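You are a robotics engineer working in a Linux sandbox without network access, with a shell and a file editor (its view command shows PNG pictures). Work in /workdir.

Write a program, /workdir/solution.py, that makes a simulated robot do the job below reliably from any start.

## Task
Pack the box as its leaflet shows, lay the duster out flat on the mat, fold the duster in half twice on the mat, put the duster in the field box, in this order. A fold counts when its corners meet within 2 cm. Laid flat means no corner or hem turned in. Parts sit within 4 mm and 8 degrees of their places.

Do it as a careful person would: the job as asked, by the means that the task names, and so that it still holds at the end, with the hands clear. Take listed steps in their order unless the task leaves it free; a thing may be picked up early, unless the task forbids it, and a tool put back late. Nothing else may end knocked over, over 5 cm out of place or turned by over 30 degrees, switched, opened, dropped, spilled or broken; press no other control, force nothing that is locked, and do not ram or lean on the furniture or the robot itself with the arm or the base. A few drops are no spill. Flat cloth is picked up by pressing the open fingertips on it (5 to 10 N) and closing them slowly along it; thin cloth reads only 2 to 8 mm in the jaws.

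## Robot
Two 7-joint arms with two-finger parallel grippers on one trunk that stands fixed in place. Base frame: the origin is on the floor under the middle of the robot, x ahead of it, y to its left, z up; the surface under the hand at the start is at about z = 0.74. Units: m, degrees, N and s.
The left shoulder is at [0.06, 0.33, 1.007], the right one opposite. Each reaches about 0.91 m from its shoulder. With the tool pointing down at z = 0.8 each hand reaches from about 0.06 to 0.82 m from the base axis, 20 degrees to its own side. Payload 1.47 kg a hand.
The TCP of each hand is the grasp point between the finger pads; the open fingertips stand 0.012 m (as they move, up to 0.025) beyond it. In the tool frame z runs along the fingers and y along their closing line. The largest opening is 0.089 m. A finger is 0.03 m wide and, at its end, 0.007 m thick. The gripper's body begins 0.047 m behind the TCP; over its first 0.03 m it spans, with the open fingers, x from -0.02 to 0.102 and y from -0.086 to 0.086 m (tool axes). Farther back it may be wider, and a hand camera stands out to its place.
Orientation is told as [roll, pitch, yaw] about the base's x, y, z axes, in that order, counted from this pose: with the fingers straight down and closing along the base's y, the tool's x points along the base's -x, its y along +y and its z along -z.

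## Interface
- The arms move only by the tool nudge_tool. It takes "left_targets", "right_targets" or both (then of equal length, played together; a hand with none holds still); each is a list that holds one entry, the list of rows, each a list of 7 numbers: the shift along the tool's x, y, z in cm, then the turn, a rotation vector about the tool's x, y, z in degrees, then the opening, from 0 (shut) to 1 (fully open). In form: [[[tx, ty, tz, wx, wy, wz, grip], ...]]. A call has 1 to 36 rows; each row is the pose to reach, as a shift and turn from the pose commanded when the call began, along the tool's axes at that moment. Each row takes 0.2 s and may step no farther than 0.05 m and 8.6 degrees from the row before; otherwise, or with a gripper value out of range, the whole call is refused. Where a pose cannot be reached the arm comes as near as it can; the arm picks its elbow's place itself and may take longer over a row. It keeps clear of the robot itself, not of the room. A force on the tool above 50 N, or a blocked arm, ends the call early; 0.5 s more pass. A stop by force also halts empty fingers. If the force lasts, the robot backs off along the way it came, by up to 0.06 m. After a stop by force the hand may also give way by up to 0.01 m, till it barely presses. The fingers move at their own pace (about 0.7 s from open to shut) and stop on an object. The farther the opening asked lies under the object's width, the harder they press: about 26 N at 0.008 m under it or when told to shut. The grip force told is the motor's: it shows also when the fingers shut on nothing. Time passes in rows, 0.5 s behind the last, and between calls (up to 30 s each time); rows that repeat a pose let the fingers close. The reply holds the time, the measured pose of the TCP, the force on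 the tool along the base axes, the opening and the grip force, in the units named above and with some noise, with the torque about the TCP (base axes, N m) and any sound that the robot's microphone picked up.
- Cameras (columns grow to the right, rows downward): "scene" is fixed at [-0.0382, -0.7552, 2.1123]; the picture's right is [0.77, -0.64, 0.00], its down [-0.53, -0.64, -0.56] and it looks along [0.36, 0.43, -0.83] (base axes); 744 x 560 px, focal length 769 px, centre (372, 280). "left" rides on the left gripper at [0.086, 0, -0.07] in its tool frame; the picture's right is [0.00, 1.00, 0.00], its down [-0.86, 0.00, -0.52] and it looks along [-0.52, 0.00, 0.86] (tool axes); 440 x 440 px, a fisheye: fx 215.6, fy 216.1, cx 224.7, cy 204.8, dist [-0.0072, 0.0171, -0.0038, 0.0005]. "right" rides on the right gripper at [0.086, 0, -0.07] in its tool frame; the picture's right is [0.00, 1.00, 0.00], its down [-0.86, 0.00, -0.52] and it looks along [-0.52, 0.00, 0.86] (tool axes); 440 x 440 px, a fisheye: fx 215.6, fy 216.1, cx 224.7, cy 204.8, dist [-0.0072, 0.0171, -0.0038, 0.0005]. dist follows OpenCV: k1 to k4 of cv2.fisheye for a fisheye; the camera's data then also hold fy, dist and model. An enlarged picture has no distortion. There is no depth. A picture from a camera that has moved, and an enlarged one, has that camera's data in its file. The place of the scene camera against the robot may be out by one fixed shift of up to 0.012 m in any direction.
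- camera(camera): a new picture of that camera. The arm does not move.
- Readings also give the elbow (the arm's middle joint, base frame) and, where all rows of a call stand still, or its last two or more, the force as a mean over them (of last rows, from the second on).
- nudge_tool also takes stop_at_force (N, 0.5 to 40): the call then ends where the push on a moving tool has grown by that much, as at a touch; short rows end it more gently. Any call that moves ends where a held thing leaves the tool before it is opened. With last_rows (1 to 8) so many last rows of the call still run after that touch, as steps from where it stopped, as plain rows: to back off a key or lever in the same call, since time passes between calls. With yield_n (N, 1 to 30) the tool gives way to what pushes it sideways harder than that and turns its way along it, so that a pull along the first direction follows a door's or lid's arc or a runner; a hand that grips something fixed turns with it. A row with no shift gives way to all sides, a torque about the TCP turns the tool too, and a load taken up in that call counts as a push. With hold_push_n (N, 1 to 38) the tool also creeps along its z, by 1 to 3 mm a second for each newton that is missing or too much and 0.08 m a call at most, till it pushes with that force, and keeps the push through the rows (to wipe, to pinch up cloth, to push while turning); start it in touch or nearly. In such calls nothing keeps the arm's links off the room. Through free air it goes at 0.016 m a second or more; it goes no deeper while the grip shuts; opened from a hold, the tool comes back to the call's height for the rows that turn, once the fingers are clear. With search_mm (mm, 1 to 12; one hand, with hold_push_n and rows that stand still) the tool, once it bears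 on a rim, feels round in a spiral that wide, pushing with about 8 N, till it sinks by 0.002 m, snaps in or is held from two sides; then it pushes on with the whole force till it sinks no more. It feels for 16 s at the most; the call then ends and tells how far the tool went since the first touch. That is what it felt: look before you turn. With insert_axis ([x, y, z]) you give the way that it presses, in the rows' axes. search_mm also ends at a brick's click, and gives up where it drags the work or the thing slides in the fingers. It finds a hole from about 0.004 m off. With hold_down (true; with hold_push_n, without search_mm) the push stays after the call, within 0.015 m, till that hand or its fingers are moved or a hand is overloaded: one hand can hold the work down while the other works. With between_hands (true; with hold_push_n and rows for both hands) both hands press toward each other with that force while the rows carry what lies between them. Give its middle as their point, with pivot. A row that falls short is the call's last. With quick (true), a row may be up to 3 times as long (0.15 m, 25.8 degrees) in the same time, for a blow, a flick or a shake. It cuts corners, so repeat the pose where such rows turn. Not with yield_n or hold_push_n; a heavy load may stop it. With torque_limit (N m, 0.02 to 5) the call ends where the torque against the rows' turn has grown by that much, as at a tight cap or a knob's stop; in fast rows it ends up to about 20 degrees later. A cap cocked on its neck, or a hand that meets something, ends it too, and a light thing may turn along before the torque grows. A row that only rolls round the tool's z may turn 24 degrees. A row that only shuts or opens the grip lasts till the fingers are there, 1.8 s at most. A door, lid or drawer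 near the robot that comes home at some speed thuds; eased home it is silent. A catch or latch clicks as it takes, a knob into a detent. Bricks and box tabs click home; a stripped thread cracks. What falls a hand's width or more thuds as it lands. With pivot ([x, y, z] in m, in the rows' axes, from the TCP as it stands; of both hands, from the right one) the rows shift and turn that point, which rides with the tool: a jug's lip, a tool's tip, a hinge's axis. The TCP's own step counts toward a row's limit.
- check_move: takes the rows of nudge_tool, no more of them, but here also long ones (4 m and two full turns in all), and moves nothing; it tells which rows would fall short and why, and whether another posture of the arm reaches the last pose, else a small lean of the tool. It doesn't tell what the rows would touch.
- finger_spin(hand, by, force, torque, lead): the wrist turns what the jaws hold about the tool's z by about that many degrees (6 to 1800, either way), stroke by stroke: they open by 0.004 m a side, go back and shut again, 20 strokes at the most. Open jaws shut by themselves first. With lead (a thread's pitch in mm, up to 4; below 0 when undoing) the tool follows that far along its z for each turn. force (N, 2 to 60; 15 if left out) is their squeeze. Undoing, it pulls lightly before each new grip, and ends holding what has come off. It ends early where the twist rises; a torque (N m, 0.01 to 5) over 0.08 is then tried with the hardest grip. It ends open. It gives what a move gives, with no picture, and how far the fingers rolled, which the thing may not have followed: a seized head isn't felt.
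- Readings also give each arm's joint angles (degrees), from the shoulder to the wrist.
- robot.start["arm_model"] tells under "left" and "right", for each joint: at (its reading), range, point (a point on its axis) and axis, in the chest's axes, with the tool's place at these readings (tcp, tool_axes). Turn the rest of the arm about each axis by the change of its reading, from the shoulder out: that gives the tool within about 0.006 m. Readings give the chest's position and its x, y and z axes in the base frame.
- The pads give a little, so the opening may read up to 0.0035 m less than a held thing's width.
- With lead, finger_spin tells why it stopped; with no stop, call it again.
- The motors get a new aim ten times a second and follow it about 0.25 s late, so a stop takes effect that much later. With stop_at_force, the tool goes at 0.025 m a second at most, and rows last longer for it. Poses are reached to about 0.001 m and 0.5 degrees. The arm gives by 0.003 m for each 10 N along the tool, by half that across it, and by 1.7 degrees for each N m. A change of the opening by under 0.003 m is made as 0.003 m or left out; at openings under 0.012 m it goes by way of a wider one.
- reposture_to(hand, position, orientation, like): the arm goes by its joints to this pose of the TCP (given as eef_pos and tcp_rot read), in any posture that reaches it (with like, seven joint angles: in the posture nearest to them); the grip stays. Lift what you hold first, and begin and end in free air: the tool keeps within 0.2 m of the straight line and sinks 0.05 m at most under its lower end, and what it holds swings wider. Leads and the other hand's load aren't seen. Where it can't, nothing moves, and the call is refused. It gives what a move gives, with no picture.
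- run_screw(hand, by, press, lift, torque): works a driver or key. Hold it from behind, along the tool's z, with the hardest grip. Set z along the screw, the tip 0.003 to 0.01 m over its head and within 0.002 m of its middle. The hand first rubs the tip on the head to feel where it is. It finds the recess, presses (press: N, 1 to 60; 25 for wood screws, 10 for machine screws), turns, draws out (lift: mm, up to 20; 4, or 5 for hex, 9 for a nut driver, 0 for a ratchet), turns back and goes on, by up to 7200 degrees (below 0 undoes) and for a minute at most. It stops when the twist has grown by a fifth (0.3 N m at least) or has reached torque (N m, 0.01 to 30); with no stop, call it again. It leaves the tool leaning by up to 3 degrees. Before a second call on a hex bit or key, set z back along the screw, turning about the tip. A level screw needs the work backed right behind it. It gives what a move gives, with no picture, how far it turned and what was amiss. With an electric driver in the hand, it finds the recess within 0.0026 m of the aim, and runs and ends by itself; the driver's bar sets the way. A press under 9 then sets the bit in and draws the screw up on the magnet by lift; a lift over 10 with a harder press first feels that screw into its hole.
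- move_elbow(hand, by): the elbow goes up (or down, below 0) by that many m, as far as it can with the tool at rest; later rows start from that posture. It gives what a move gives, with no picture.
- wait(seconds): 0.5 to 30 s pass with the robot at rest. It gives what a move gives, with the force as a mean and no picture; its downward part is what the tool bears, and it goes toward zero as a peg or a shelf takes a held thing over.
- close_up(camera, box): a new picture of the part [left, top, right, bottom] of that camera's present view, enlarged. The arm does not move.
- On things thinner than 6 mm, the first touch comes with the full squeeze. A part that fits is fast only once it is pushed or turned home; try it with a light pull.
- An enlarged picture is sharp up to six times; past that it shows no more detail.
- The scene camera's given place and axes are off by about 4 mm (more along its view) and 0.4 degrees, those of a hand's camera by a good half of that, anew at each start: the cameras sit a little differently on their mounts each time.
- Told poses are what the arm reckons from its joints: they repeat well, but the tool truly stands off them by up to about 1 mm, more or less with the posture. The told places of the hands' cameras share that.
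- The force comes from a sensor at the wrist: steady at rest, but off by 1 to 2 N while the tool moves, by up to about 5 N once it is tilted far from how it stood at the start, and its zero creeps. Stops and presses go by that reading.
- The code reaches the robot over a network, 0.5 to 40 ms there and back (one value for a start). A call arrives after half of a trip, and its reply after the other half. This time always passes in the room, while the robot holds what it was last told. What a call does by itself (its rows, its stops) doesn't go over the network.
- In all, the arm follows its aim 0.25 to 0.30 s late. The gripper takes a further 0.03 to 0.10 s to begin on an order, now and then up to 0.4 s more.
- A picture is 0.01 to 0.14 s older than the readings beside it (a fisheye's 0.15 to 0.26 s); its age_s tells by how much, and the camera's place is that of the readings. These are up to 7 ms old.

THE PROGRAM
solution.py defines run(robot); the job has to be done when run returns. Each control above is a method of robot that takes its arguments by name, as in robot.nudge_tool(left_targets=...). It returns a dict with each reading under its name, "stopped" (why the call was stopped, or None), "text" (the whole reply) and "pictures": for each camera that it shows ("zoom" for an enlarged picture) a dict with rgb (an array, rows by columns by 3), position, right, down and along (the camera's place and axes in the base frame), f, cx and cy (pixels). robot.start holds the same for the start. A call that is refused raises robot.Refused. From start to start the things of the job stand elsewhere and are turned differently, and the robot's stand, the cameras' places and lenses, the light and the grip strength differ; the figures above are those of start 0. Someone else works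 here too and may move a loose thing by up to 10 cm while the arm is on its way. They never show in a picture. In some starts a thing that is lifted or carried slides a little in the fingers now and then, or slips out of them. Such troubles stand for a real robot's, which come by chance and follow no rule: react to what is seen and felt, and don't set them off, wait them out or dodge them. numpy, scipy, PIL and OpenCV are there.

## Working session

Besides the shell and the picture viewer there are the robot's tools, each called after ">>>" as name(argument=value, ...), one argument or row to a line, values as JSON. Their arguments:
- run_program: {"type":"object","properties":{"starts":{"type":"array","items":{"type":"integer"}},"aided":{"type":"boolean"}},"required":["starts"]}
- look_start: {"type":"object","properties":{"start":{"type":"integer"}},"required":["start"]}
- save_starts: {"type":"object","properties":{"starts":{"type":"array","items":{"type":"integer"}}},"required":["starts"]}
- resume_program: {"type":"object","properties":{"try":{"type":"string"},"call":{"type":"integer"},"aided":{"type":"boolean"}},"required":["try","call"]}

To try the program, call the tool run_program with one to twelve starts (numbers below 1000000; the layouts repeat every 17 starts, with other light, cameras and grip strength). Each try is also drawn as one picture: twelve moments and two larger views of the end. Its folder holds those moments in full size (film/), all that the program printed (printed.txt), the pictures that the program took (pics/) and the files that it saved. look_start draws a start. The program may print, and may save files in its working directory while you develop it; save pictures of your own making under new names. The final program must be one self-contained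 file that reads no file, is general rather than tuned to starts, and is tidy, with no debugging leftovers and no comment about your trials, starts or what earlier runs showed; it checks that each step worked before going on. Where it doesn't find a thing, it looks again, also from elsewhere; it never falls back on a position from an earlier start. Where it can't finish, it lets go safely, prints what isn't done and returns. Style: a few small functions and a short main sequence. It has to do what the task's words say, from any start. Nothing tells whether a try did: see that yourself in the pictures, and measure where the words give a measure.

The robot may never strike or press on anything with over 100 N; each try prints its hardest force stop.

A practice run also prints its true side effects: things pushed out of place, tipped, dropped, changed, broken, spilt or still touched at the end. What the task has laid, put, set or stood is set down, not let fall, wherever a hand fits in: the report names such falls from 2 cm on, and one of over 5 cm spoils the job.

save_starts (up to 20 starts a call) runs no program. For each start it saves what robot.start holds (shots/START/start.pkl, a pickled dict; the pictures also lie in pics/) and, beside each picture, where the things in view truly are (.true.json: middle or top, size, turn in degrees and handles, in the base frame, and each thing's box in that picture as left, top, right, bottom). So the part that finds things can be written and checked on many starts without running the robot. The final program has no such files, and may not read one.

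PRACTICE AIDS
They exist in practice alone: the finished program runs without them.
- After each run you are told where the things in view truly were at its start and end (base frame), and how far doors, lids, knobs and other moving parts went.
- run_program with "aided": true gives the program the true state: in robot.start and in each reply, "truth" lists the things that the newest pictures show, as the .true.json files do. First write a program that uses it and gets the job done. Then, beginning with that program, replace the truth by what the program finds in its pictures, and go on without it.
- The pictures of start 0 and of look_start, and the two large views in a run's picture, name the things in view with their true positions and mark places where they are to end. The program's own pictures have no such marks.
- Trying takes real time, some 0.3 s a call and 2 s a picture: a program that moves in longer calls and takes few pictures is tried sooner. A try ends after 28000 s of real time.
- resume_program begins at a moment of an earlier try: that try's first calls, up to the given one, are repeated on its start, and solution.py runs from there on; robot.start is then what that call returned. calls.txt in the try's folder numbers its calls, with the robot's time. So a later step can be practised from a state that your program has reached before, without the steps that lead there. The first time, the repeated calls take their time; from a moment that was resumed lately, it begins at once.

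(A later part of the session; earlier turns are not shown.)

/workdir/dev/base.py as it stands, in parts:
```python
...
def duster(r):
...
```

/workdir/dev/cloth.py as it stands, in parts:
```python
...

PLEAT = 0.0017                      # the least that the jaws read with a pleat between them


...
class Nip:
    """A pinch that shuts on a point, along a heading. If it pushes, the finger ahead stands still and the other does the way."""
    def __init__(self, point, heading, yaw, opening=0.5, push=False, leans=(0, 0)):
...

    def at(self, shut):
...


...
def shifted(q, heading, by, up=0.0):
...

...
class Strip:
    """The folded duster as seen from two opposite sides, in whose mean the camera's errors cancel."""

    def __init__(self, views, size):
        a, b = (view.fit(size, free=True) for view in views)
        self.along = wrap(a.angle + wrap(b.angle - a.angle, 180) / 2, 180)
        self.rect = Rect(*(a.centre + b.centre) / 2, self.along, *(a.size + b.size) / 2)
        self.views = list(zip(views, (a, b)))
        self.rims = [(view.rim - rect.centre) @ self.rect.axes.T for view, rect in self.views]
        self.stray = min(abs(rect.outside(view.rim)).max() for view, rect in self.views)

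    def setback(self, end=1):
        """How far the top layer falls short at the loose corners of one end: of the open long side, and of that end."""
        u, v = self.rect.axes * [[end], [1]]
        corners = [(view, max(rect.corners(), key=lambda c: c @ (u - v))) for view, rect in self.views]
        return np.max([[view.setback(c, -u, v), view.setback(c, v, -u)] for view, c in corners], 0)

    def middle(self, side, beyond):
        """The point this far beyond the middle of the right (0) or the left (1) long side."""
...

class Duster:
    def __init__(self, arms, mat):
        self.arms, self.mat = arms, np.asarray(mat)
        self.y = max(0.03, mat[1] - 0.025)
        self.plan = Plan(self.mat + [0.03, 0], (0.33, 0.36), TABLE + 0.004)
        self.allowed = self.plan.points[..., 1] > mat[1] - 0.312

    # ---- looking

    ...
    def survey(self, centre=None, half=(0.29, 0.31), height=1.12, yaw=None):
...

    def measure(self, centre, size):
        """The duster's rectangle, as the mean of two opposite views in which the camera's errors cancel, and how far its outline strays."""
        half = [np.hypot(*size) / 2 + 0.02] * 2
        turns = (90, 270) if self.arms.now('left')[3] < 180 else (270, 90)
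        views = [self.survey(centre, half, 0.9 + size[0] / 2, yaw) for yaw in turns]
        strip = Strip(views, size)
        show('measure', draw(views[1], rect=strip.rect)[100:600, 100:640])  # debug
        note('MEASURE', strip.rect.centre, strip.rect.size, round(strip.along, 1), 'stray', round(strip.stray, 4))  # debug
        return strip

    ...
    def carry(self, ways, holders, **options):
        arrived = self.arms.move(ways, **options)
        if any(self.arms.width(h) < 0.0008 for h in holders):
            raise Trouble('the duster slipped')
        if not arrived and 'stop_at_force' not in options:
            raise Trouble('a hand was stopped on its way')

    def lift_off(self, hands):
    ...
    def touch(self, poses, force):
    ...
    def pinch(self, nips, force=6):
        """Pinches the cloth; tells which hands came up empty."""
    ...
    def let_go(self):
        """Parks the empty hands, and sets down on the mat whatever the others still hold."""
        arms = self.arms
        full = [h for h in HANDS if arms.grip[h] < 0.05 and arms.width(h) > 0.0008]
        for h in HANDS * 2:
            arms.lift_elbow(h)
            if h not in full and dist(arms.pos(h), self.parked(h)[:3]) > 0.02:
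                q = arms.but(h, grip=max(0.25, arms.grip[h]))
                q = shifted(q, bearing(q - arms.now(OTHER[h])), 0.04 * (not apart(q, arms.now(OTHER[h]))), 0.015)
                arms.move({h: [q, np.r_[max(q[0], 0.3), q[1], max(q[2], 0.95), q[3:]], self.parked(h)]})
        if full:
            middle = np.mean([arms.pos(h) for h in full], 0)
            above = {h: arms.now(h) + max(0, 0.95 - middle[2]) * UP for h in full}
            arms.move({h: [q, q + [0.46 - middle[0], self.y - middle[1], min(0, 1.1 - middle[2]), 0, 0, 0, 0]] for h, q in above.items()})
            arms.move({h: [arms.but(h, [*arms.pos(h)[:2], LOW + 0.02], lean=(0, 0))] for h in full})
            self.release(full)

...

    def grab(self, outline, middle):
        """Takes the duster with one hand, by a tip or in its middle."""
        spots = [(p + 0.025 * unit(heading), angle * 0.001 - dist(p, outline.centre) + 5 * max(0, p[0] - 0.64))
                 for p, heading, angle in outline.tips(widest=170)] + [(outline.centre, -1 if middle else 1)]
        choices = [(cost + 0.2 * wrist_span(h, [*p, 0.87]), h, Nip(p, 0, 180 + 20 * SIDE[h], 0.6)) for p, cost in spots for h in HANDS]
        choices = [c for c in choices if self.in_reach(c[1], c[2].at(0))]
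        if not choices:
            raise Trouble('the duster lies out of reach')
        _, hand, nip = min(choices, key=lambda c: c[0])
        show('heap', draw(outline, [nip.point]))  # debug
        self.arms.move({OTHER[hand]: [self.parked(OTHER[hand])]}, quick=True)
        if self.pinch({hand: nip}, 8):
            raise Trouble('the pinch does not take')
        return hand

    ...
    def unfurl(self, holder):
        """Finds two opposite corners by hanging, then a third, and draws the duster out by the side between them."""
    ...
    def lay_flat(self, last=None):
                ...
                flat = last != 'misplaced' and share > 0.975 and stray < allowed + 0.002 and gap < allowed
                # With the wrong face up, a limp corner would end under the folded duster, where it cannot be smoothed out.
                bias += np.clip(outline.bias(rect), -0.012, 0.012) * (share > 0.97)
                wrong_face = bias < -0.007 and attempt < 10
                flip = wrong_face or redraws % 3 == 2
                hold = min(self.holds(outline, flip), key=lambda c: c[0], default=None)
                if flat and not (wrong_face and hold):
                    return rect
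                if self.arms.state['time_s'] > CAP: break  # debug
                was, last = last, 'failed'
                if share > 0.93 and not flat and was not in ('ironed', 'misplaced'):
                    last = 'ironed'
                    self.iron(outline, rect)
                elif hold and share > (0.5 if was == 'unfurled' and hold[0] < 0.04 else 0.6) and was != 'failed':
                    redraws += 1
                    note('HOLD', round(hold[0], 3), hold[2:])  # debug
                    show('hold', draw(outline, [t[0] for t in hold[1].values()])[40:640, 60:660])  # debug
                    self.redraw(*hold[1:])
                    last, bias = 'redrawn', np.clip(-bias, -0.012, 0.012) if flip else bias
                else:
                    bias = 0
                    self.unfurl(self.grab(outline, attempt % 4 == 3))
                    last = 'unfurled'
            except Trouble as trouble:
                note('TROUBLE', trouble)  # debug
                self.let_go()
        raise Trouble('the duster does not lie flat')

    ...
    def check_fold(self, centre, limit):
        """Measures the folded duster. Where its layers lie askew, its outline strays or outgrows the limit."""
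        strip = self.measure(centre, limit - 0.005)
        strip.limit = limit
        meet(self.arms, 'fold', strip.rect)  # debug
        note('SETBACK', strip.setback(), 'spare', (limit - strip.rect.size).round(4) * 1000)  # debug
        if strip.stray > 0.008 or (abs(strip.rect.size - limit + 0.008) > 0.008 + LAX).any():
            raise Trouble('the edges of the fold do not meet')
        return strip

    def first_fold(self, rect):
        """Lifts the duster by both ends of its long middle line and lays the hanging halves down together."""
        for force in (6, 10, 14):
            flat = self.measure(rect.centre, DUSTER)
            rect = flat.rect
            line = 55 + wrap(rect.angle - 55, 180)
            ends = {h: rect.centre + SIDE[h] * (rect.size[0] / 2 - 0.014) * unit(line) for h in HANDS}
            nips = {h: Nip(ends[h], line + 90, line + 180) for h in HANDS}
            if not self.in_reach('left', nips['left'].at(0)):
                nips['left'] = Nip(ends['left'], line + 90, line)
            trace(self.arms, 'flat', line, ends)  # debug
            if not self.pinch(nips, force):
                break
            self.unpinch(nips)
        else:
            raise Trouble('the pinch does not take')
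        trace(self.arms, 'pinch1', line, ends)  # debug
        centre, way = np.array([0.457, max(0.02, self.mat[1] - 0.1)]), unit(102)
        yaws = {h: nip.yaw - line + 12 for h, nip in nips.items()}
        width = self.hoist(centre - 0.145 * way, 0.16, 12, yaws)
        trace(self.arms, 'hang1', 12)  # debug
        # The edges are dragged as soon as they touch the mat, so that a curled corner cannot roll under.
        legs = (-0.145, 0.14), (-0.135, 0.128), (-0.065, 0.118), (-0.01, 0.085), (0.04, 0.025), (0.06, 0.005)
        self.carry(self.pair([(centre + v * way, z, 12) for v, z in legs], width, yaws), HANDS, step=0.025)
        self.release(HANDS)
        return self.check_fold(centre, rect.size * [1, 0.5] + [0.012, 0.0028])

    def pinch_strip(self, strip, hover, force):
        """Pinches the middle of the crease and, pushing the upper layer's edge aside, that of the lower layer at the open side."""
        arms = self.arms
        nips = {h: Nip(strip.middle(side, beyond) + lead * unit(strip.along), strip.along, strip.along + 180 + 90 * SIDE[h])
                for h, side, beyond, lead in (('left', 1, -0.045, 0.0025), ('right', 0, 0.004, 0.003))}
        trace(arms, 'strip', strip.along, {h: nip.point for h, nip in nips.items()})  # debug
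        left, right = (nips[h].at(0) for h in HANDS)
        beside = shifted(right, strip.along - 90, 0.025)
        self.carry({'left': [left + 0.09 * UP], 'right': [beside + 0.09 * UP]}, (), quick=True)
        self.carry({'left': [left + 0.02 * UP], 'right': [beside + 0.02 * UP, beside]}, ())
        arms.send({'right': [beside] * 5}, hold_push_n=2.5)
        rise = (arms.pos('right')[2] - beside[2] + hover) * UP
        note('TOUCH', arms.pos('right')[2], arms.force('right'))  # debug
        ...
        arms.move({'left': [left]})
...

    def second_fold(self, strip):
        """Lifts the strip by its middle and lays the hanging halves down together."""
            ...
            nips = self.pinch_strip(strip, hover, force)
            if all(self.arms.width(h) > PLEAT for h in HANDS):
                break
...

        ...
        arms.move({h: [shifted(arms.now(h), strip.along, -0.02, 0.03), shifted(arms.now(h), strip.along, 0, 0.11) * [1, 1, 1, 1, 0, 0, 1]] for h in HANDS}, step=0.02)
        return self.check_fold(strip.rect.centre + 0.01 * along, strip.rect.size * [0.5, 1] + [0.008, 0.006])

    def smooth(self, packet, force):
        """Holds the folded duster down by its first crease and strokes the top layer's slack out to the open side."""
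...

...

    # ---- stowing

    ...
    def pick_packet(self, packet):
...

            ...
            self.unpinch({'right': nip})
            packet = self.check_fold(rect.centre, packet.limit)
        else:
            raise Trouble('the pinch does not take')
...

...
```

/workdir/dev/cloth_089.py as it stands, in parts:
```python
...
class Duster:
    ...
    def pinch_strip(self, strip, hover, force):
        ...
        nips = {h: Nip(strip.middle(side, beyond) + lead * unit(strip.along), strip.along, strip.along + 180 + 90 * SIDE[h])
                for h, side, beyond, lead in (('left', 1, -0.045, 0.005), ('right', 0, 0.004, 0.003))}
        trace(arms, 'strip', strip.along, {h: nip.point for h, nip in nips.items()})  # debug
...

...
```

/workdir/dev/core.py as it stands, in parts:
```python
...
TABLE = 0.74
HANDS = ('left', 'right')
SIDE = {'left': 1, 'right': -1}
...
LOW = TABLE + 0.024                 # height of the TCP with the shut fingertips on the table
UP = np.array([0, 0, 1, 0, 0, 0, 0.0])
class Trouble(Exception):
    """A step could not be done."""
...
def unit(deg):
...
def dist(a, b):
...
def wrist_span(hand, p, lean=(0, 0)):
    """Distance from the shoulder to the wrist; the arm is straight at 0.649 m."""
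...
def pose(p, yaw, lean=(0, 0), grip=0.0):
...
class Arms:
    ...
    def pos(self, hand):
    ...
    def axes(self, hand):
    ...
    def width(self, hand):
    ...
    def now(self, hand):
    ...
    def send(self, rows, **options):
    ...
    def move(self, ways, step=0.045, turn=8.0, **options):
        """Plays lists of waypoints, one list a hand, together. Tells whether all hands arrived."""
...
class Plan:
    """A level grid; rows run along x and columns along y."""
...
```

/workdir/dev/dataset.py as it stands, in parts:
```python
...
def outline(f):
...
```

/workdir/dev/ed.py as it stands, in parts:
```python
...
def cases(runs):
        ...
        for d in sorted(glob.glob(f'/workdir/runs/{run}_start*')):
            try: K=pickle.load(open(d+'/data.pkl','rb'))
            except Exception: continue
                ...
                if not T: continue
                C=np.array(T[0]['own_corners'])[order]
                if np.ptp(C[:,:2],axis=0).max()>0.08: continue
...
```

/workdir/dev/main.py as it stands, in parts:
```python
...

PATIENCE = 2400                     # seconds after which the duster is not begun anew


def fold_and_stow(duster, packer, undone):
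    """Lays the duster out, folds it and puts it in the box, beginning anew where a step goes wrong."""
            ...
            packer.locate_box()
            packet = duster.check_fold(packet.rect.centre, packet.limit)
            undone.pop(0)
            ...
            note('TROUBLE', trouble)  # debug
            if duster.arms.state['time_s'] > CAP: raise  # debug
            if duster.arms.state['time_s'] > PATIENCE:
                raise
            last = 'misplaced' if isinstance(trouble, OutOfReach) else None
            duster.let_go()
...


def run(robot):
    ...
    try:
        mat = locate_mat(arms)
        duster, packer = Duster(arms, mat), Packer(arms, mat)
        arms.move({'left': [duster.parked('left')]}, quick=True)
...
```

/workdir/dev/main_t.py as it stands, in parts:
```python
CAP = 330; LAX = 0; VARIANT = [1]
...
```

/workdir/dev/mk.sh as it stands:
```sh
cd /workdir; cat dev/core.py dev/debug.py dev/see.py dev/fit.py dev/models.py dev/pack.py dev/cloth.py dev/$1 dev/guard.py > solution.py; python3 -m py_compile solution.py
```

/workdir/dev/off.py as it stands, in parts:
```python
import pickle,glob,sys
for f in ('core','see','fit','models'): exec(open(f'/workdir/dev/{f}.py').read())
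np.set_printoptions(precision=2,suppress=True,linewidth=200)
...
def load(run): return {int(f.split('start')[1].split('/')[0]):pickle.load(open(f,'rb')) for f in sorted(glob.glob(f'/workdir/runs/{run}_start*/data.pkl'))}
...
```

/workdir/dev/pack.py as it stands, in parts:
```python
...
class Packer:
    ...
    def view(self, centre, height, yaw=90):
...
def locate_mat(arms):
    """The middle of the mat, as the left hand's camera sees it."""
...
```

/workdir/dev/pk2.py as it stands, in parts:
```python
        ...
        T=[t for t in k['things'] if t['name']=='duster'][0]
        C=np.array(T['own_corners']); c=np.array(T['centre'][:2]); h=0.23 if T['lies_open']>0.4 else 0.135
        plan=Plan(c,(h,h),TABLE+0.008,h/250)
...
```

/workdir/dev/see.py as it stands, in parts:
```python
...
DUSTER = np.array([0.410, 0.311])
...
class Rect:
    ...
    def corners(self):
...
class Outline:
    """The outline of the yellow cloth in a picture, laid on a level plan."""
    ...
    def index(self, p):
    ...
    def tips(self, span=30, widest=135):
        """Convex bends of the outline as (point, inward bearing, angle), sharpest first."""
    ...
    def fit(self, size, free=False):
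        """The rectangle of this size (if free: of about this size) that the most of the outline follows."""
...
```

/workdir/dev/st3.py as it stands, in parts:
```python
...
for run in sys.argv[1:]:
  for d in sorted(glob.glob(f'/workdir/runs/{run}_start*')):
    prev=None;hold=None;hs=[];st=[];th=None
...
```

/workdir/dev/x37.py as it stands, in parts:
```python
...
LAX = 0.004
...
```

```bash
cd /workdir; cat > dev/acc.py <<'E'
import sys,pickle,glob
for f in ('core','see'): exec(open(f'/workdir/dev/{f}.py').read())
src=open('/workdir/dev/cloth.py').read(); exec(src[:src.index('class Duster')])
np.set_printoptions(precision=0,suppress=True)
out=[]
for run in sys.argv[1:]:
  for d in sorted(glob.glob(f'/workdir/runs/{run}_start*')):
    try: K=[k for k in pickle.load(open(d+'/data.pkl','rb')) if k['name']=='measure']
    except Exception: continue
    strip=None; lastC=None
    for a,b in zip(K[::2],K[1::2]):
        T=[t for t in b['things'] if t['name']=='duster']
        if not T: continue
        T=T[0]; C=np.array(T['own_corners'])
        if T['lies_open']>0.7: continue
        plan=Plan(np.array([0.512,0.03]),(0.33,0.36),TABLE+0.004)
        try: views=[Outline(k['pic'],plan) for k in (a,b)]
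        except Exception: continue
        if T['lies_open']>0.4: strip=Strip(views,DUSTER*[1,.5]); continue
        if strip is None: continue
        p=Strip(views,DUSTER*.5)
        if lastC is not None and abs(C-lastC).max()<0.003: continue
        lastC=C
        def wid(P,lo,hi):
            return np.mean([np.ptp(np.percentile(r[(r[:,0]>lo)&(r[:,0]<hi),1],[3,97])) for r in P.rims])
        h=p.rect.size[0]/2
        e=wid(p,h-0.04,h-0.012)-strip.rect.size[1]
        def ln(P,lo,hi): return np.mean([np.ptp(np.percentile(r[(r[:,1]>lo)&(r[:,1]<hi),0],[3,97])) for r in P.rims])
        X=C[:,:2]@p.rect.axes.T*1000
        D=np.linalg.norm(X[:,None]-X,axis=2).max()
        out.append((D,d.split('/')[-1].replace('_start','_'),np.ptp(X,axis=0),e*1000,(p.rect.size-strip.rect.size*[.5,1])*1000,p.stray*1000,p.setback()*1000))
for o in sorted(out,key=lambda o:o[0]): print(f'{o[0]:3.0f} {o[1]:8s} ptp {str(o[2]):10s} end {o[3]:5.1f} size {str(o[4]):10s} stray {o[5]:4.1f} sb {o[6]}')
E
python3 dev/acc.py 088 089 090 092 093
```

```text
  9 090_72   ptp [9. 6.]    end   2.0 size [3. 0.]    stray  2.7 sb [0. 0.]
 12 089_64   ptp [11. 11.]  end   5.0 size [2. 3.]    stray  3.1 sb [10.  0.]
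 12 092_88   ptp [12.  9.]  end   8.0 size [1. 5.]    stray  3.6 sb [0. 4.]
 13 092_88   ptp [10.  8.]  end   7.7 size [2. 5.]    stray  3.6 sb [0. 0.]
 13 090_77   ptp [ 7. 12.]  end   4.3 size [4. 3.]    stray  2.3 sb [0. 0.]
 13 092_88   ptp [10.  8.]  end   7.8 size [2. 5.]    stray  3.4 sb [0. 0.]
 13 092_86   ptp [10.  8.]  end   8.8 size [3. 6.]    stray  3.7 sb [0. 0.]
 13 088_36   ptp [12.  8.]  end   6.4 size [3. 4.]    stray  4.8 sb [7. 0.]
 13 092_87   ptp [12. 10.]  end   7.3 size [0. 3.]    stray  5.7 sb [0. 0.]
 13 089_54   ptp [13.  8.]  end   4.2 size [4. 1.]    stray  3.6 sb [0. 0.]
 13 092_86   ptp [10.  9.]  end   6.5 size [4. 4.]    stray  4.3 sb [11.  0.]
 14 092_87   ptp [11. 11.]  end   7.6 size [3. 3.]    stray  4.9 sb [0. 0.]
 14 089_54   ptp [14.  9.]  end   4.1 size [4. 1.]    stray  4.0 sb [0. 0.]
 14 088_41   ptp [14.  8.]  end   7.8 size [4. 5.]    stray  4.1 sb [0. 8.]
 14 093_103  ptp [14. 12.]  end   8.5 size [3. 5.]    stray  3.2 sb [13.  0.]
 15 093_103  ptp [11. 14.]  end  15.0 size [1. 8.]    stray  8.1 sb [0. 0.]
 15 092_88   ptp [11. 10.]  end   7.9 size [1. 6.]    stray  3.6 sb [0. 0.]
 15 092_88   ptp [11. 15.]  end   8.1 size [3. 5.]    stray  2.7 sb [12.  0.]
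 16 092_89   ptp [14. 11.]  end  10.0 size [2. 4.]    stray  6.2 sb [0. 0.]
 16 089_64   ptp [12. 16.]  end   5.4 size [3. 2.]    stray  4.3 sb [12.  0.]
 16 088_42   ptp [12. 13.]  end   9.5 size [4. 3.]    stray  4.0 sb [0. 9.]
 16 092_82   ptp [ 6. 16.]  end   3.5 size [3. 3.]    stray  3.2 sb [12.  4.]
 16 092_90   ptp [ 9. 14.]  end   5.2 size [2. 2.]    stray  3.2 sb [0. 0.]
 17 088_36   ptp [12. 15.]  end  12.7 size [2. 6.]    stray  4.5 sb [0. 0.]
 17 089_58   ptp [ 8. 17.]  end  12.3 size [3. 7.]    stray  5.0 sb [16.  0.]
 17 092_82   ptp [13. 17.]  end  14.9 size [2. 8.]    stray  4.6 sb [0. 0.]
 17 088_41   ptp [13. 14.]  end  10.8 size [3. 5.]    stray  4.2 sb [0. 5.]
 17 088_43   ptp [16. 13.]  end  11.0 size [6. 6.]    stray  4.9 sb [0. 8.]
 18 092_82   ptp [14. 17.]  end  14.8 size [2. 8.]    stray  4.6 sb [0. 0.]
 18 088_42   ptp [12. 15.]  end  11.6 size [4. 4.]    stray  3.9 sb [0. 9.]
 18 093_99   ptp [ 8. 16.]  end  13.4 size [1. 8.]    stray  9.7 sb [0. 4.]
 19 092_82   ptp [ 9. 17.]  end  14.8 size [2. 8.]    stray  5.5 sb [0. 0.]
 19 092_89   ptp [14. 13.]  end   1.2 size [4. 0.]    stray  2.5 sb [12.  0.]
 19 092_90   ptp [ 9. 18.]  end   4.2 size [2. 1.]    stray  5.4 sb [10.  0.]
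 19 092_82   ptp [16. 16.]  end  15.2 size [2. 7.]    stray  4.3 sb [0. 9.]
 19 089_58   ptp [ 9. 19.]  end  11.1 size [4. 5.]    stray  5.3 sb [16.  0.]
 20 088_43   ptp [14. 17.]  end  15.4 size [6. 9.]    stray  7.1 sb [0. 6.]
 20 088_49   ptp [14. 19.]  end   3.7 size [4. 2.]    stray  4.1 sb [14.  0.]
 20 093_93   ptp [11. 16.]  end   7.1 size [4. 2.]    stray  4.5 sb [8. 0.]
 20 093_96   ptp [19. 12.]  end  13.8 size [3. 5.]    stray  6.1 sb [ 0. 10.]
 20 092_78   ptp [ 6. 20.]  end  11.4 size [-0.  7.]  stray  5.0 sb [15.  0.]
 21 093_96   ptp [20. 12.]  end  13.7 size [2. 5.]    stray  3.8 sb [ 0. 10.]
 21 089_59   ptp [18. 13.]  end   3.9 size [0. 2.]    stray  2.6 sb [10.  0.]
 21 088_50   ptp [19. 18.]  end   9.1 size [6. 4.]    stray  4.2 sb [17.  4.]
 21 088_50   ptp [20. 13.]  end  13.0 size [5. 6.]    stray  5.3 sb [0. 0.]
 21 090_65   ptp [ 9. 20.]  end   9.4 size [2. 4.]    stray  4.5 sb [9. 0.]
 21 089_59   ptp [21. 16.]  end   4.5 size [2. 2.]    stray  2.9 sb [11.  0.]
 22 093_93   ptp [10. 19.]  end  16.6 size [3. 6.]    stray  7.3 sb [0. 0.]
 22 090_70   ptp [21.  6.]  end   6.9 size [5. 3.]    stray  4.5 sb [0. 0.]
 22 090_74   ptp [22. 11.]  end   4.2 size [6. 2.]    stray  6.8 sb [10.  4.]
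 22 090_67   ptp [19. 12.]  end   8.3 size [6. 5.]    stray  6.6 sb [9. 0.]
 23 088_35   ptp [15. 20.]  end   7.5 size [-1.  4.]  stray  6.4 sb [18.  0.]
 23 093_91   ptp [19. 16.]  end  12.1 size [7. 3.]    stray  4.3 sb [ 0. 12.]
 23 089_52   ptp [ 9. 23.]  end  14.4 size [-1.  7.]  stray  5.5 sb [13.  0.]
 23 093_101  ptp [13. 23.]  end  16.9 size [6. 9.]    stray  7.7 sb [0. 0.]
 23 090_74   ptp [19. 18.]  end  14.8 size [1. 5.]    stray  7.6 sb [0. 4.]
 23 093_99   ptp [ 7. 23.]  end   8.3 size [3. 5.]    stray  5.2 sb [19.  0.]
 24 089_53   ptp [ 6. 23.]  end   9.0 size [2. 5.]    stray  4.2 sb [17.  0.]
 24 089_55   ptp [16. 22.]  end  10.7 size [-0.  7.]  stray  5.2 sb [6. 4.]
 25 093_101  ptp [14. 22.]  end  16.2 size [4. 8.]    stray  9.1 sb [ 0. 10.]
 25 089_53   ptp [ 8. 25.]  end   7.8 size [3. 4.]    stray  4.5 sb [17.  0.]
 25 089_52   ptp [10. 25.]  end  13.5 size [2. 6.]    stray  5.4 sb [19.  0.]
 26 088_49   ptp [18. 21.]  end  12.6 size [4. 6.]    stray  5.4 sb [0. 0.]
 26 088_35   ptp [14. 25.]  end   6.7 size [1. 4.]    stray  3.7 sb [23.  4.]
 28 092_78   ptp [ 7. 28.]  end  13.0 size [2. 8.]    stray  6.6 sb [22.  4.]
 36 090_66   ptp [28. 36.]  end  22.8 size [7. 8.]    stray  8.7 sb [0. 6.]
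 39 092_85   ptp [37. 13.]  end   4.1 size [2. 2.]    stray  3.8 sb [0. 4.]
 39 092_85   ptp [36. 14.]  end   4.8 size [2. 2.]    stray  4.2 sb [0. 5.]
 40 092_85   ptp [38. 17.]  end   2.3 size [4. 2.]    stray  3.7 sb [15.  0.]
 40 092_85   ptp [38. 13.]  end   3.5 size [-0.  3.]  stray  5.1 sb [0. 0.]
 45 089_60   ptp [27. 41.]  end  23.2 size [ 3. 15.]  stray 15.9 sb [31.  5.]
 47 089_61   ptp [16. 46.]  end  33.4 size [ 5. 18.]  stray 19.7 sb [30. 18.]
 47 092_83   ptp [31. 42.]  end  19.3 size [10.  8.]  stray 15.0 sb [ 0. 19.]
 48 089_61   ptp [16. 46.]  end  37.0 size [ 6. 18.]  stray 19.9 sb [34. 15.]
 49 089_60   ptp [28. 45.]  end  23.2 size [ 6. 14.]  stray 16.8 sb [39.  5.]
 51 093_92   ptp [38. 35.]  end  27.1 size [ 6. 12.]  stray 13.9 sb [20.  5.]
 53 090_71   ptp [24. 47.]  end  22.5 size [10.  8.]  stray 12.0 sb [ 0. 10.]
```

```bash
cd /workdir; python3 - <<'E'
p='dev/cloth.py'; s=open(p).read()
def rep(a,b):
    global s
    assert s.count(a)==1,(s.count(a),a); s=s.replace(a,b)
rep("('left', 1, -0.045, 0.0025)","('left', 1, -0.045, 0.005)")
rep("PLEAT = 0.0017                      # the least that the jaws read with a pleat between them\n",
"""EMPTY = 0.0008                      # the most that empty jaws read
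PLEAT = 0.0017                      # the least that they read with a pleat between them
PATIENCE = 2400                     # seconds after which no failed step is begun anew
""")
s=s.replace("< 0.0008 for","< EMPTY for").replace("> 0.0008]","> EMPTY]")
rep("if all(self.arms.width(h) > PLEAT for h in HANDS):","if all(self.arms.width(h) > EMPTY for h in HANDS):")
rep('''    def setback(self, end=1):
        """How far the top layer falls short at the loose corners of one end: of the open long side, and of that end."""
        u, v = self.rect.axes * [[end], [1]]
''','''    def end_width(self):
        """The width at the loose end, where layers that lie askew fan out."""
        return np.mean([np.ptp(np.percentile(rim[abs(rim[:, 0] - self.rect.size[0] / 2 + 0.026) < 0.014, 1], [3, 97])) for rim in self.rims])

    def setback(self):
        """How far the top layer falls short at the loose corners: of the open long side, and of the loose end."""
        u, v = self.rect.axes
''')
rep("    def __init__(self, views, size):\n        a, b = (view.fit(size, free=True) for view in views)\n",
    "    def __init__(self, views, limit):\n        self.limit = limit\n        a, b = (view.fit(limit - 0.005, free=True) for view in views)\n")
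rep('''    def measure(self, centre, size):''','''    def measure(self, centre, limit):''')
rep('''        half = [np.hypot(*size) / 2 + 0.02] * 2
        turns = (90, 270) if self.arms.now('left')[3] < 180 else (270, 90)
        views = [self.survey(centre, half, 0.9 + size[0] / 2, yaw) for yaw in turns]
        strip = Strip(views, size)
''','''        half = [np.hypot(*limit) / 2 + 0.017] * 2
        turns = (90, 270) if self.arms.now('left')[3] < 180 else (270, 90)
        views = [self.survey(centre, half, 0.898 + limit[0] / 2, yaw) for yaw in turns]
        strip = Strip(views, limit)
''')
rep('''        strip = self.measure(centre, limit - 0.005)
        strip.limit = limit
''','''        strip = self.measure(centre, limit)
''')
rep("flat = self.measure(rect.centre, DUSTER)\n            rect = flat.rect\n","rect = self.measure(rect.centre, DUSTER + 0.005).rect\n")
rep("'spare', (limit - strip.rect.size).round(4) * 1000)","'spare', (limit - strip.rect.size).round(4) * 1000, 'end', round(1000 * (strip.end_width() - limit[1] + 0.006), 1))")
rep("strip.rect.size * [0.5, 1] + [0.008, 0.006])","strip.rect.size * [0.5, 1] + [0.008, 0.008])")
rep("- limit[1] + 0.006), 1))","- limit[1] + 0.008), 1))")
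rep("if strip.stray > 0.008 or (abs(strip.rect.size - limit + 0.008) > 0.008 + LAX).any():","if strip.stray > 0.0085 or (abs(strip.rect.size - limit + 0.008) > 0.008).any():")
a=s.index("    def smooth("); b=s.index("    # ---- stowing")
s=s[:a]+'''    def smooth(self, packet, hold, start, heading, length, force):
        """Holds the folded duster down by its first crease and strokes the top layer's slack out toward the loose corners."""
        arms, rect = self.arms, packet.rect
        spots = {'left': rect.at(hold, 1.04), 'right': rect.at(start, -0.4)}
        self.touch({h: pose([*spots[h], LOW + 0.008], packet.along + 180 + 90 * SIDE[h]) for h in HANDS}, 3)
        arms.send({'left': [arms.now('left')] * 4}, hold_push_n=10, hold_down=True)
        q = arms.now('right')
        arms.send({'right': [shifted(q, packet.along + heading, t) for t in np.linspace(0.003, length, 8)]}, hold_push_n=force)
        self.lift_off(HANDS)
        return self.check_fold(rect.centre, packet.limit)

    def check_corners(self, packet):
        """Makes sure that the top layer reaches the loose corners, and that the layers do not fan out there."""
        if np.hypot(*packet.setback() / [0.013, 0.0098]) > 1 or packet.end_width() > packet.limit[1] + 0.0045:
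            raise Trouble('the corners of the fold do not meet')
        return packet

    def fold(self, rect):
        """Folds the flat duster twice and smooths the top layer out."""
        packet = self.second_fold(self.first_fold(rect))
        for force in (3, 5):
            across, along = packet.setback()
            if along > 0.0085:
                packet = self.smooth(packet, -0.6, 0.5, -40, 1.3 * along + 0.009, force + 1)
            elif across > 0.0095:
                packet = self.smooth(packet, 0.72, 0.72, -85, across + 0.01, force)
        return self.check_corners(packet)

'''+s[b:]
rep("packet = self.check_fold(rect.centre, packet.limit)\n        else:","packet = self.check_corners(self.check_fold(rect.centre, packet.limit))\n        else:")
rep('''    def grab(self, outline, middle):
        """Takes the duster with one hand, by a tip or in its middle."""
        spots = [(p + 0.025 * unit(heading), angle * 0.001 - dist(p, outline.centre) + 5 * max(0, p[0] - 0.64))
                 for p, heading, angle in outline.tips(widest=170)] + [(outline.centre, -1 if middle else 1)]
        choices = [(cost + 0.2 * wrist_span(h, [*p, 0.87]), h, Nip(p, 0, 180 + 20 * SIDE[h], 0.6)) for p, cost in spots for h in HANDS]
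''','''    def grab(self, outline, folded, middle):
        """Takes the duster with one hand: by a tip, in its middle or, if it lies folded, by the top layer near the loose corners."""
        spots = [(p + 0.062 * unit(heading), -p @ unit(-45)) if folded else
                 (p + 0.025 * unit(heading), angle * 0.001 - dist(p, outline.centre) + 5 * max(0, p[0] - 0.64))
                 for p, heading, angle in outline.tips(widest=170)] + [(outline.centre, -1 if middle else 1)]
        choices = [(cost + 0.2 * wrist_span(h, [*p, 0.87]), h, Nip(p, 0, 180 + 20 * SIDE[h], 0.45 if folded else 0.6)) for p, cost in spots for h in HANDS]
''')
rep("if self.pinch({hand: nip}, 8):\n            raise Trouble('the pinch does not take')\n        return hand","if self.pinch({hand: nip}, 6 if folded else 8):\n            raise Trouble('the pinch does not take')\n        return hand")
rep("self.unfurl(self.grab(outline, attempt % 4 == 3))","self.unfurl(self.grab(outline, was == 'folded', attempt % 4 == 3))")
rep("                if self.arms.state['time_s'] > CAP: break  # debug\n","                if self.arms.state['time_s'] > PATIENCE:\n                    break\n")
open(p,'w').write(s)

p='dev/main.py'; s=open(p).read()
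rep("PATIENCE = 2400                     # seconds after which the duster is not begun anew\n\n\n","")
rep("            if duster.arms.state['time_s'] > CAP: raise  # debug\n","")
rep("packet = duster.check_fold(packet.rect.centre, packet.limit)","packet = duster.check_corners(duster.check_fold(packet.rect.centre, packet.limit))")
rep("last = 'misplaced' if isinstance(trouble, OutOfReach) else None","last = 'misplaced' if isinstance(trouble, OutOfReach) else None if bay else 'folded'")
rep("        mat = locate_mat(arms)\n","        arms.move({'right': [arms.now('right') + max(0, 1.12 - arms.pos('right')[2]) * UP]})\n        mat = locate_mat(arms)\n")
open(p,'w').write(s)
E
sed -i "/> CAP: return/d" dev/pack.py; grep -n "CAP\|LAX" dev/core.py dev/see.py dev/fit.py dev/models.py dev/pack.py dev/cloth.py dev/main.py; cat dev/main.py; cat dev/main_t.py; cat dev/fake.py | head -80; grep -h -B3 PACKED runs/088_start{35,36,39,40,41}/log.txt | grep -E "^  \[|PACKED" | cut -c1-30
```

```text
# ---------------------------------------------------------------- the job

def fold_and_stow(duster, packer, undone):
    """Lays the duster out, folds it and puts it in the box, beginning anew where a step goes wrong."""
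    steps, last = undone[:], None
    while True:
        try:
            undone[:], bay = steps, None
            rect = duster.lay_flat(last)
            undone.pop(0)
            packet = duster.fold(rect)
            packer.locate_box()
            packet = duster.check_corners(duster.check_fold(packet.rect.centre, packet.limit))
            undone.pop(0)
            duster.stow(packet, bay := packer.bay())
            undone.pop(0)
            return
        except Trouble as trouble:
            note('TROUBLE', trouble)  # debug
            if duster.arms.state['time_s'] > PATIENCE:
                raise
            last = 'misplaced' if isinstance(trouble, OutOfReach) else None if bay else 'folded'
            duster.let_go()
            if bay:
                duster.fetch(bay)


def run(robot):
    undone = ['packing the box', 'laying the duster flat', 'folding it twice', 'putting it in the box']
    arms, duster = Arms(robot), None
    try:
        arms.move({'right': [arms.now('right') + max(0, 1.12 - arms.pos('right')[2]) * UP]})
        mat = locate_mat(arms)
        duster, packer = Duster(arms, mat), Packer(arms, mat)
        arms.move({'left': [duster.parked('left')]}, quick=True)
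        packer.pack()
        undone.pop(0)
        note('PACKED', arms.state['time_s'])  # debug
        fold_and_stow(duster, packer, undone)
    except Trouble as trouble:
        print(f"Stopped, as {trouble}. Not done: {', '.join(undone)}.")
        if duster:
            duster.let_go()


CAP = 330; LAX = 0; VARIANT = [1]
def run(robot):
    arms = Arms(robot)
    arms.state['text']=''
    d = Duster(arms, [0.482, 0.024])
    Duster.check_fold = lambda self, c, s: (lambda st: (setattr(st, 'rect', Rect(*c, 12, *s)), setattr(st, 'along', 12), setattr(st, 'limit', s), setattr(st, 'middle', lambda side, beyond: st.rect.centre + (2*side-1)*(0.078+beyond)*unit(102)), st)[-1])(self.measure(c, s))
    o = d.survey(); r = o.fit(DUSTER); print(o.bias(r), [h[0] for h in d.holds(o, True)], o.seam(r.corners()[0], r.corners()[2]))
    p = d.second_fold(d.first_fold(Rect(0.5,0.03,90,0.41,0.311)))
    d.smooth(p, 3); print(p.setback(), p.setback(-1))
    bay = Rect(0.3435, 0.024 - 0.445, 0, 0.195, 0.242)
    try: d.stow(p, bay)
    except Trouble as t: print(t)
    d.let_go()
    d.seen_in = lambda bay: bay.centre + np.random.randn(900, 2) * 0.02
    d.fetch(bay)
    arms.grip['right']=0; d.let_go()
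    try: d.unfurl('left')
    except Trouble as t: print(t)
    Outline.tips = lambda self, **k: [(np.array([0.55, 0.1]), 180, 90), (np.array([0.55, -0.05]), 180, 90)]
    print(d.third_corner())
    Duster.trail = lambda self, h: 0.5
    Duster.third_corner = lambda self: (np.array([0.6, -0.1]), 135, 270)
    print('UNFURL'); d.unfurl('left')
    d.let_go(); d.iron(o, Rect(0.47, 0.03, 0, 0.45, 0.32)); d.iron(o, Rect(0.47, 0.03, 0, 0.42, 0.29)); print('ironed')
"""Kinematic stand-in: catches syntax/logic errors and step limits before a slow run."""
import sys, pickle, json, os, numpy as np
from scipy.spatial.transform import Rotation as Rot
R0=np.diag([-1.,1,-1])
class Refused(Exception): pass
class Fake:
    Refused=Refused
    def __init__(s, n=15):
        s.start=pickle.load(open(f'/workdir/shots/{n}/start.pkl','rb'))
        s.start['truth']=json.load(open(f'/workdir/shots/{n}/pics/000_scene.true.json'))['things']
        s.st=dict(s.start); s.t=0; s.calls=0
    def nudge_tool(s, left_targets=None, right_targets=None, **kw):
        st=dict(s.st); k=3 if kw.get('quick') else 1; n=0
        assert not (left_targets and right_targets) or len(left_targets[0])==len(right_targets[0])
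        for h,t in (('left',left_targets),('right',right_targets)):
            if t is None: continue
            rows=np.array(t[0]); assert 1<=len(rows)<=36, len(rows); n=len(rows)
            p0=np.array(st[h+'_eef_pos']); A=Rot.from_euler('xyz',st[h+'_tcp_rot'],degrees=True).as_matrix()@R0
            pp,RR=p0,A; q=list(st[h+'_joint angles']); sg=1 if h=='left' else -1
            sh=np.array([0.06,0.33*sg,1.007])
            for r in rows:
                p=p0+A@r[:3]/100; R=A@Rot.from_rotvec(r[3:6],degrees=True).as_matrix()
                rv=Rot.from_matrix(RR.T@R).as_rotvec(degrees=True)
                assert np.linalg.norm(p-pp)<=0.05*k and np.linalg.norm(rv)<=8.6*k, (np.linalg.norm(p-pp),rv)
                az=lambda p: np.degrees(np.arctan2(p[1]-sh[1],p[0]-sh[0]))
                q[6]+=sg*(-rv[2]-(az(p)-az(pp)))
                z=R[:,2]; w=p-0.247*z-sh; span=np.hypot(w@z,np.linalg.norm(w-(w@z)*z)-0.076)
                if span>0.642: print('REACH',h,p.round(3),round(span,3))
                if abs(q[6])>176: print('Q7',h,p.round(3),round(q[6]))
                assert 0<=r[6]<=1
                pp,RR=p,R
            st[h+'_eef_pos']=pp.round(4).tolist(); st[h+'_tcp_rot']=Rot.from_matrix(RR@R0).as_euler('xyz',degrees=True).round(1).tolist()
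            st[h+'_gripper_width']=max(0.003,rows[-1,6]*0.0887); st[h+'_joint angles']=q
        s.t+=0.2*n+0.5; st['time_s']=round(s.t,1); s.st=st; s.calls+=1
        return st
    def render(s, cam, **kw):
        sys.path.insert(0,'/workdir/dev')
        st=dict(s.st); A=Rot.from_euler('xyz',st[cam+'_tcp_rot'],degrees=True).as_matrix()@R0 if cam!='scene' else None
        pic=dict(position=np.array([0.47,0.05,1.5]),right=np.array([0,-1.,0]),down=np.array([-1.,0,0]),along=np.array([0,0,-1.]),f=500,cx=220,cy=220)
        import cv2
        im=np.full((440,440,3),100,np.uint8); cv2.fillPoly(im,[np.array([[90,120],[350,120],[350,320],[90,320]])],(160,130,40)); pic['rgb']=im
        return {'truth':[dict(name='duster',own_corners=[[.67,-.01,.74],[.67,-.01,.74],[.27,-.01,.74],[.27,-.01,.74]],lies_open=1,top_z=.75)],'pictures':{cam:pic,'zoom':pic},'text':'','stopped':None}
    def camera(s,camera): return s.render(camera)
    def close_up(s,camera,box): return s.render(camera)
    def wait(s,seconds): return s.st
    def move_elbow(s,hand,by): return s.st
if __name__=='__main__':
    os.makedirs('/workdir/tmp/fake',exist_ok=True); os.chdir('/workdir/tmp/fake')
    g={}; exec(compile(open('/workdir/solution.py').read(),'solution.py','exec'),g)
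    f=Fake(int(sys.argv[1]) if len(sys.argv)>1 else 15); g['run'](f); print('sim',f.t,'calls',f.calls)
  [201s sim 118.9] 5 rows l [0
PACKED 118.9
  [577s sim 366.0] 6 rows l [0
PACKED 366.0
  [250s sim 147.2] 6 rows l [0
PACKED 147.2
  [195s sim 116.4] 6 rows l [0
PACKED 116.4
  [210s sim 117.7] 6 rows l [0
PACKED 117.7
```

```bash
cd /workdir; python3 - <<'E'
p='dev/main_t.py'; s=open(p).read()
s=s.replace("d.smooth(p, 3); print(p.setback(), p.setback(-1))","""p = d.smooth(p, -0.6, 0.5, -40, 0.02, 4); p = d.smooth(p, 0.72, 0.72, -85, 0.02, 3); print(p.setback(), p.end_width())
    try: d.check_corners(p)
    except Trouble as t: print(t)
    print(d.grab(o, True, False)); d.let_go()""")
open(p,'w').write(s)
E
sh dev/mk.sh main_t.py && python3 dev/fake.py 2>&1 | tail -20; tail -3 tmp/fake/log.txt | cut -c1-200
(cat dev/main.py; echo; echo "PATIENCE = 545") > dev/main_dev.py && sh dev/mk.sh main_dev.py
```

```text
-3.1509602346768695e-06 [np.float64(0.022627645611619535), np.float64(0.022691890298794357)] 0.0
[0. 0.] 0.3940005377929683
the corners of the fold do not meet
right
the duster does not lie folded in the box
the place is out of reach
(array([0.55, 0.1 ]), 180, 270)
UNFURL
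ironed
sim 301.80000000000007 calls 164
  [2s sim 297.6] 4 rows l [0.55, 0.344, 1.02] [0.0, 0.0, 180.0] F [0.0, 0.0, 0.0] w 0.0887 e [0.09, 0.31, 1.3] q7 -2 | r [0.359, -0.016, 0.767] [0.0, 0.0, 135.0] F [0.0, 0.0, 0.0] w 0.003 e [0.04, -0.
  [2s sim 300.9] 14 rows l [0.55, 0.344, 1.02] [0.0, 0.0, 180.0] F [0.0, 0.0, 0.0] w 0.0887 e [0.09, 0.31, 1.3] q7 -2 | r [0.2812, -0.0938, 0.754] [0.0, 0.0, 135.0] F [0.0, 0.0, 0.0] w 0.0887 e [0.04,
  [2s sim 301.8] 2 rows l [0.55, 0.344, 1.02] [0.0, 0.0, 180.0] F [0.0, 0.0, 0.0] w 0.0887 e [0.09, 0.31, 1.3] q7 -2 | r [0.2812, -0.0938, 0.844] [0.0, 0.0, 135.0] F [0.0, 0.0, 0.0] w 0.0887 e [0.04, 
```

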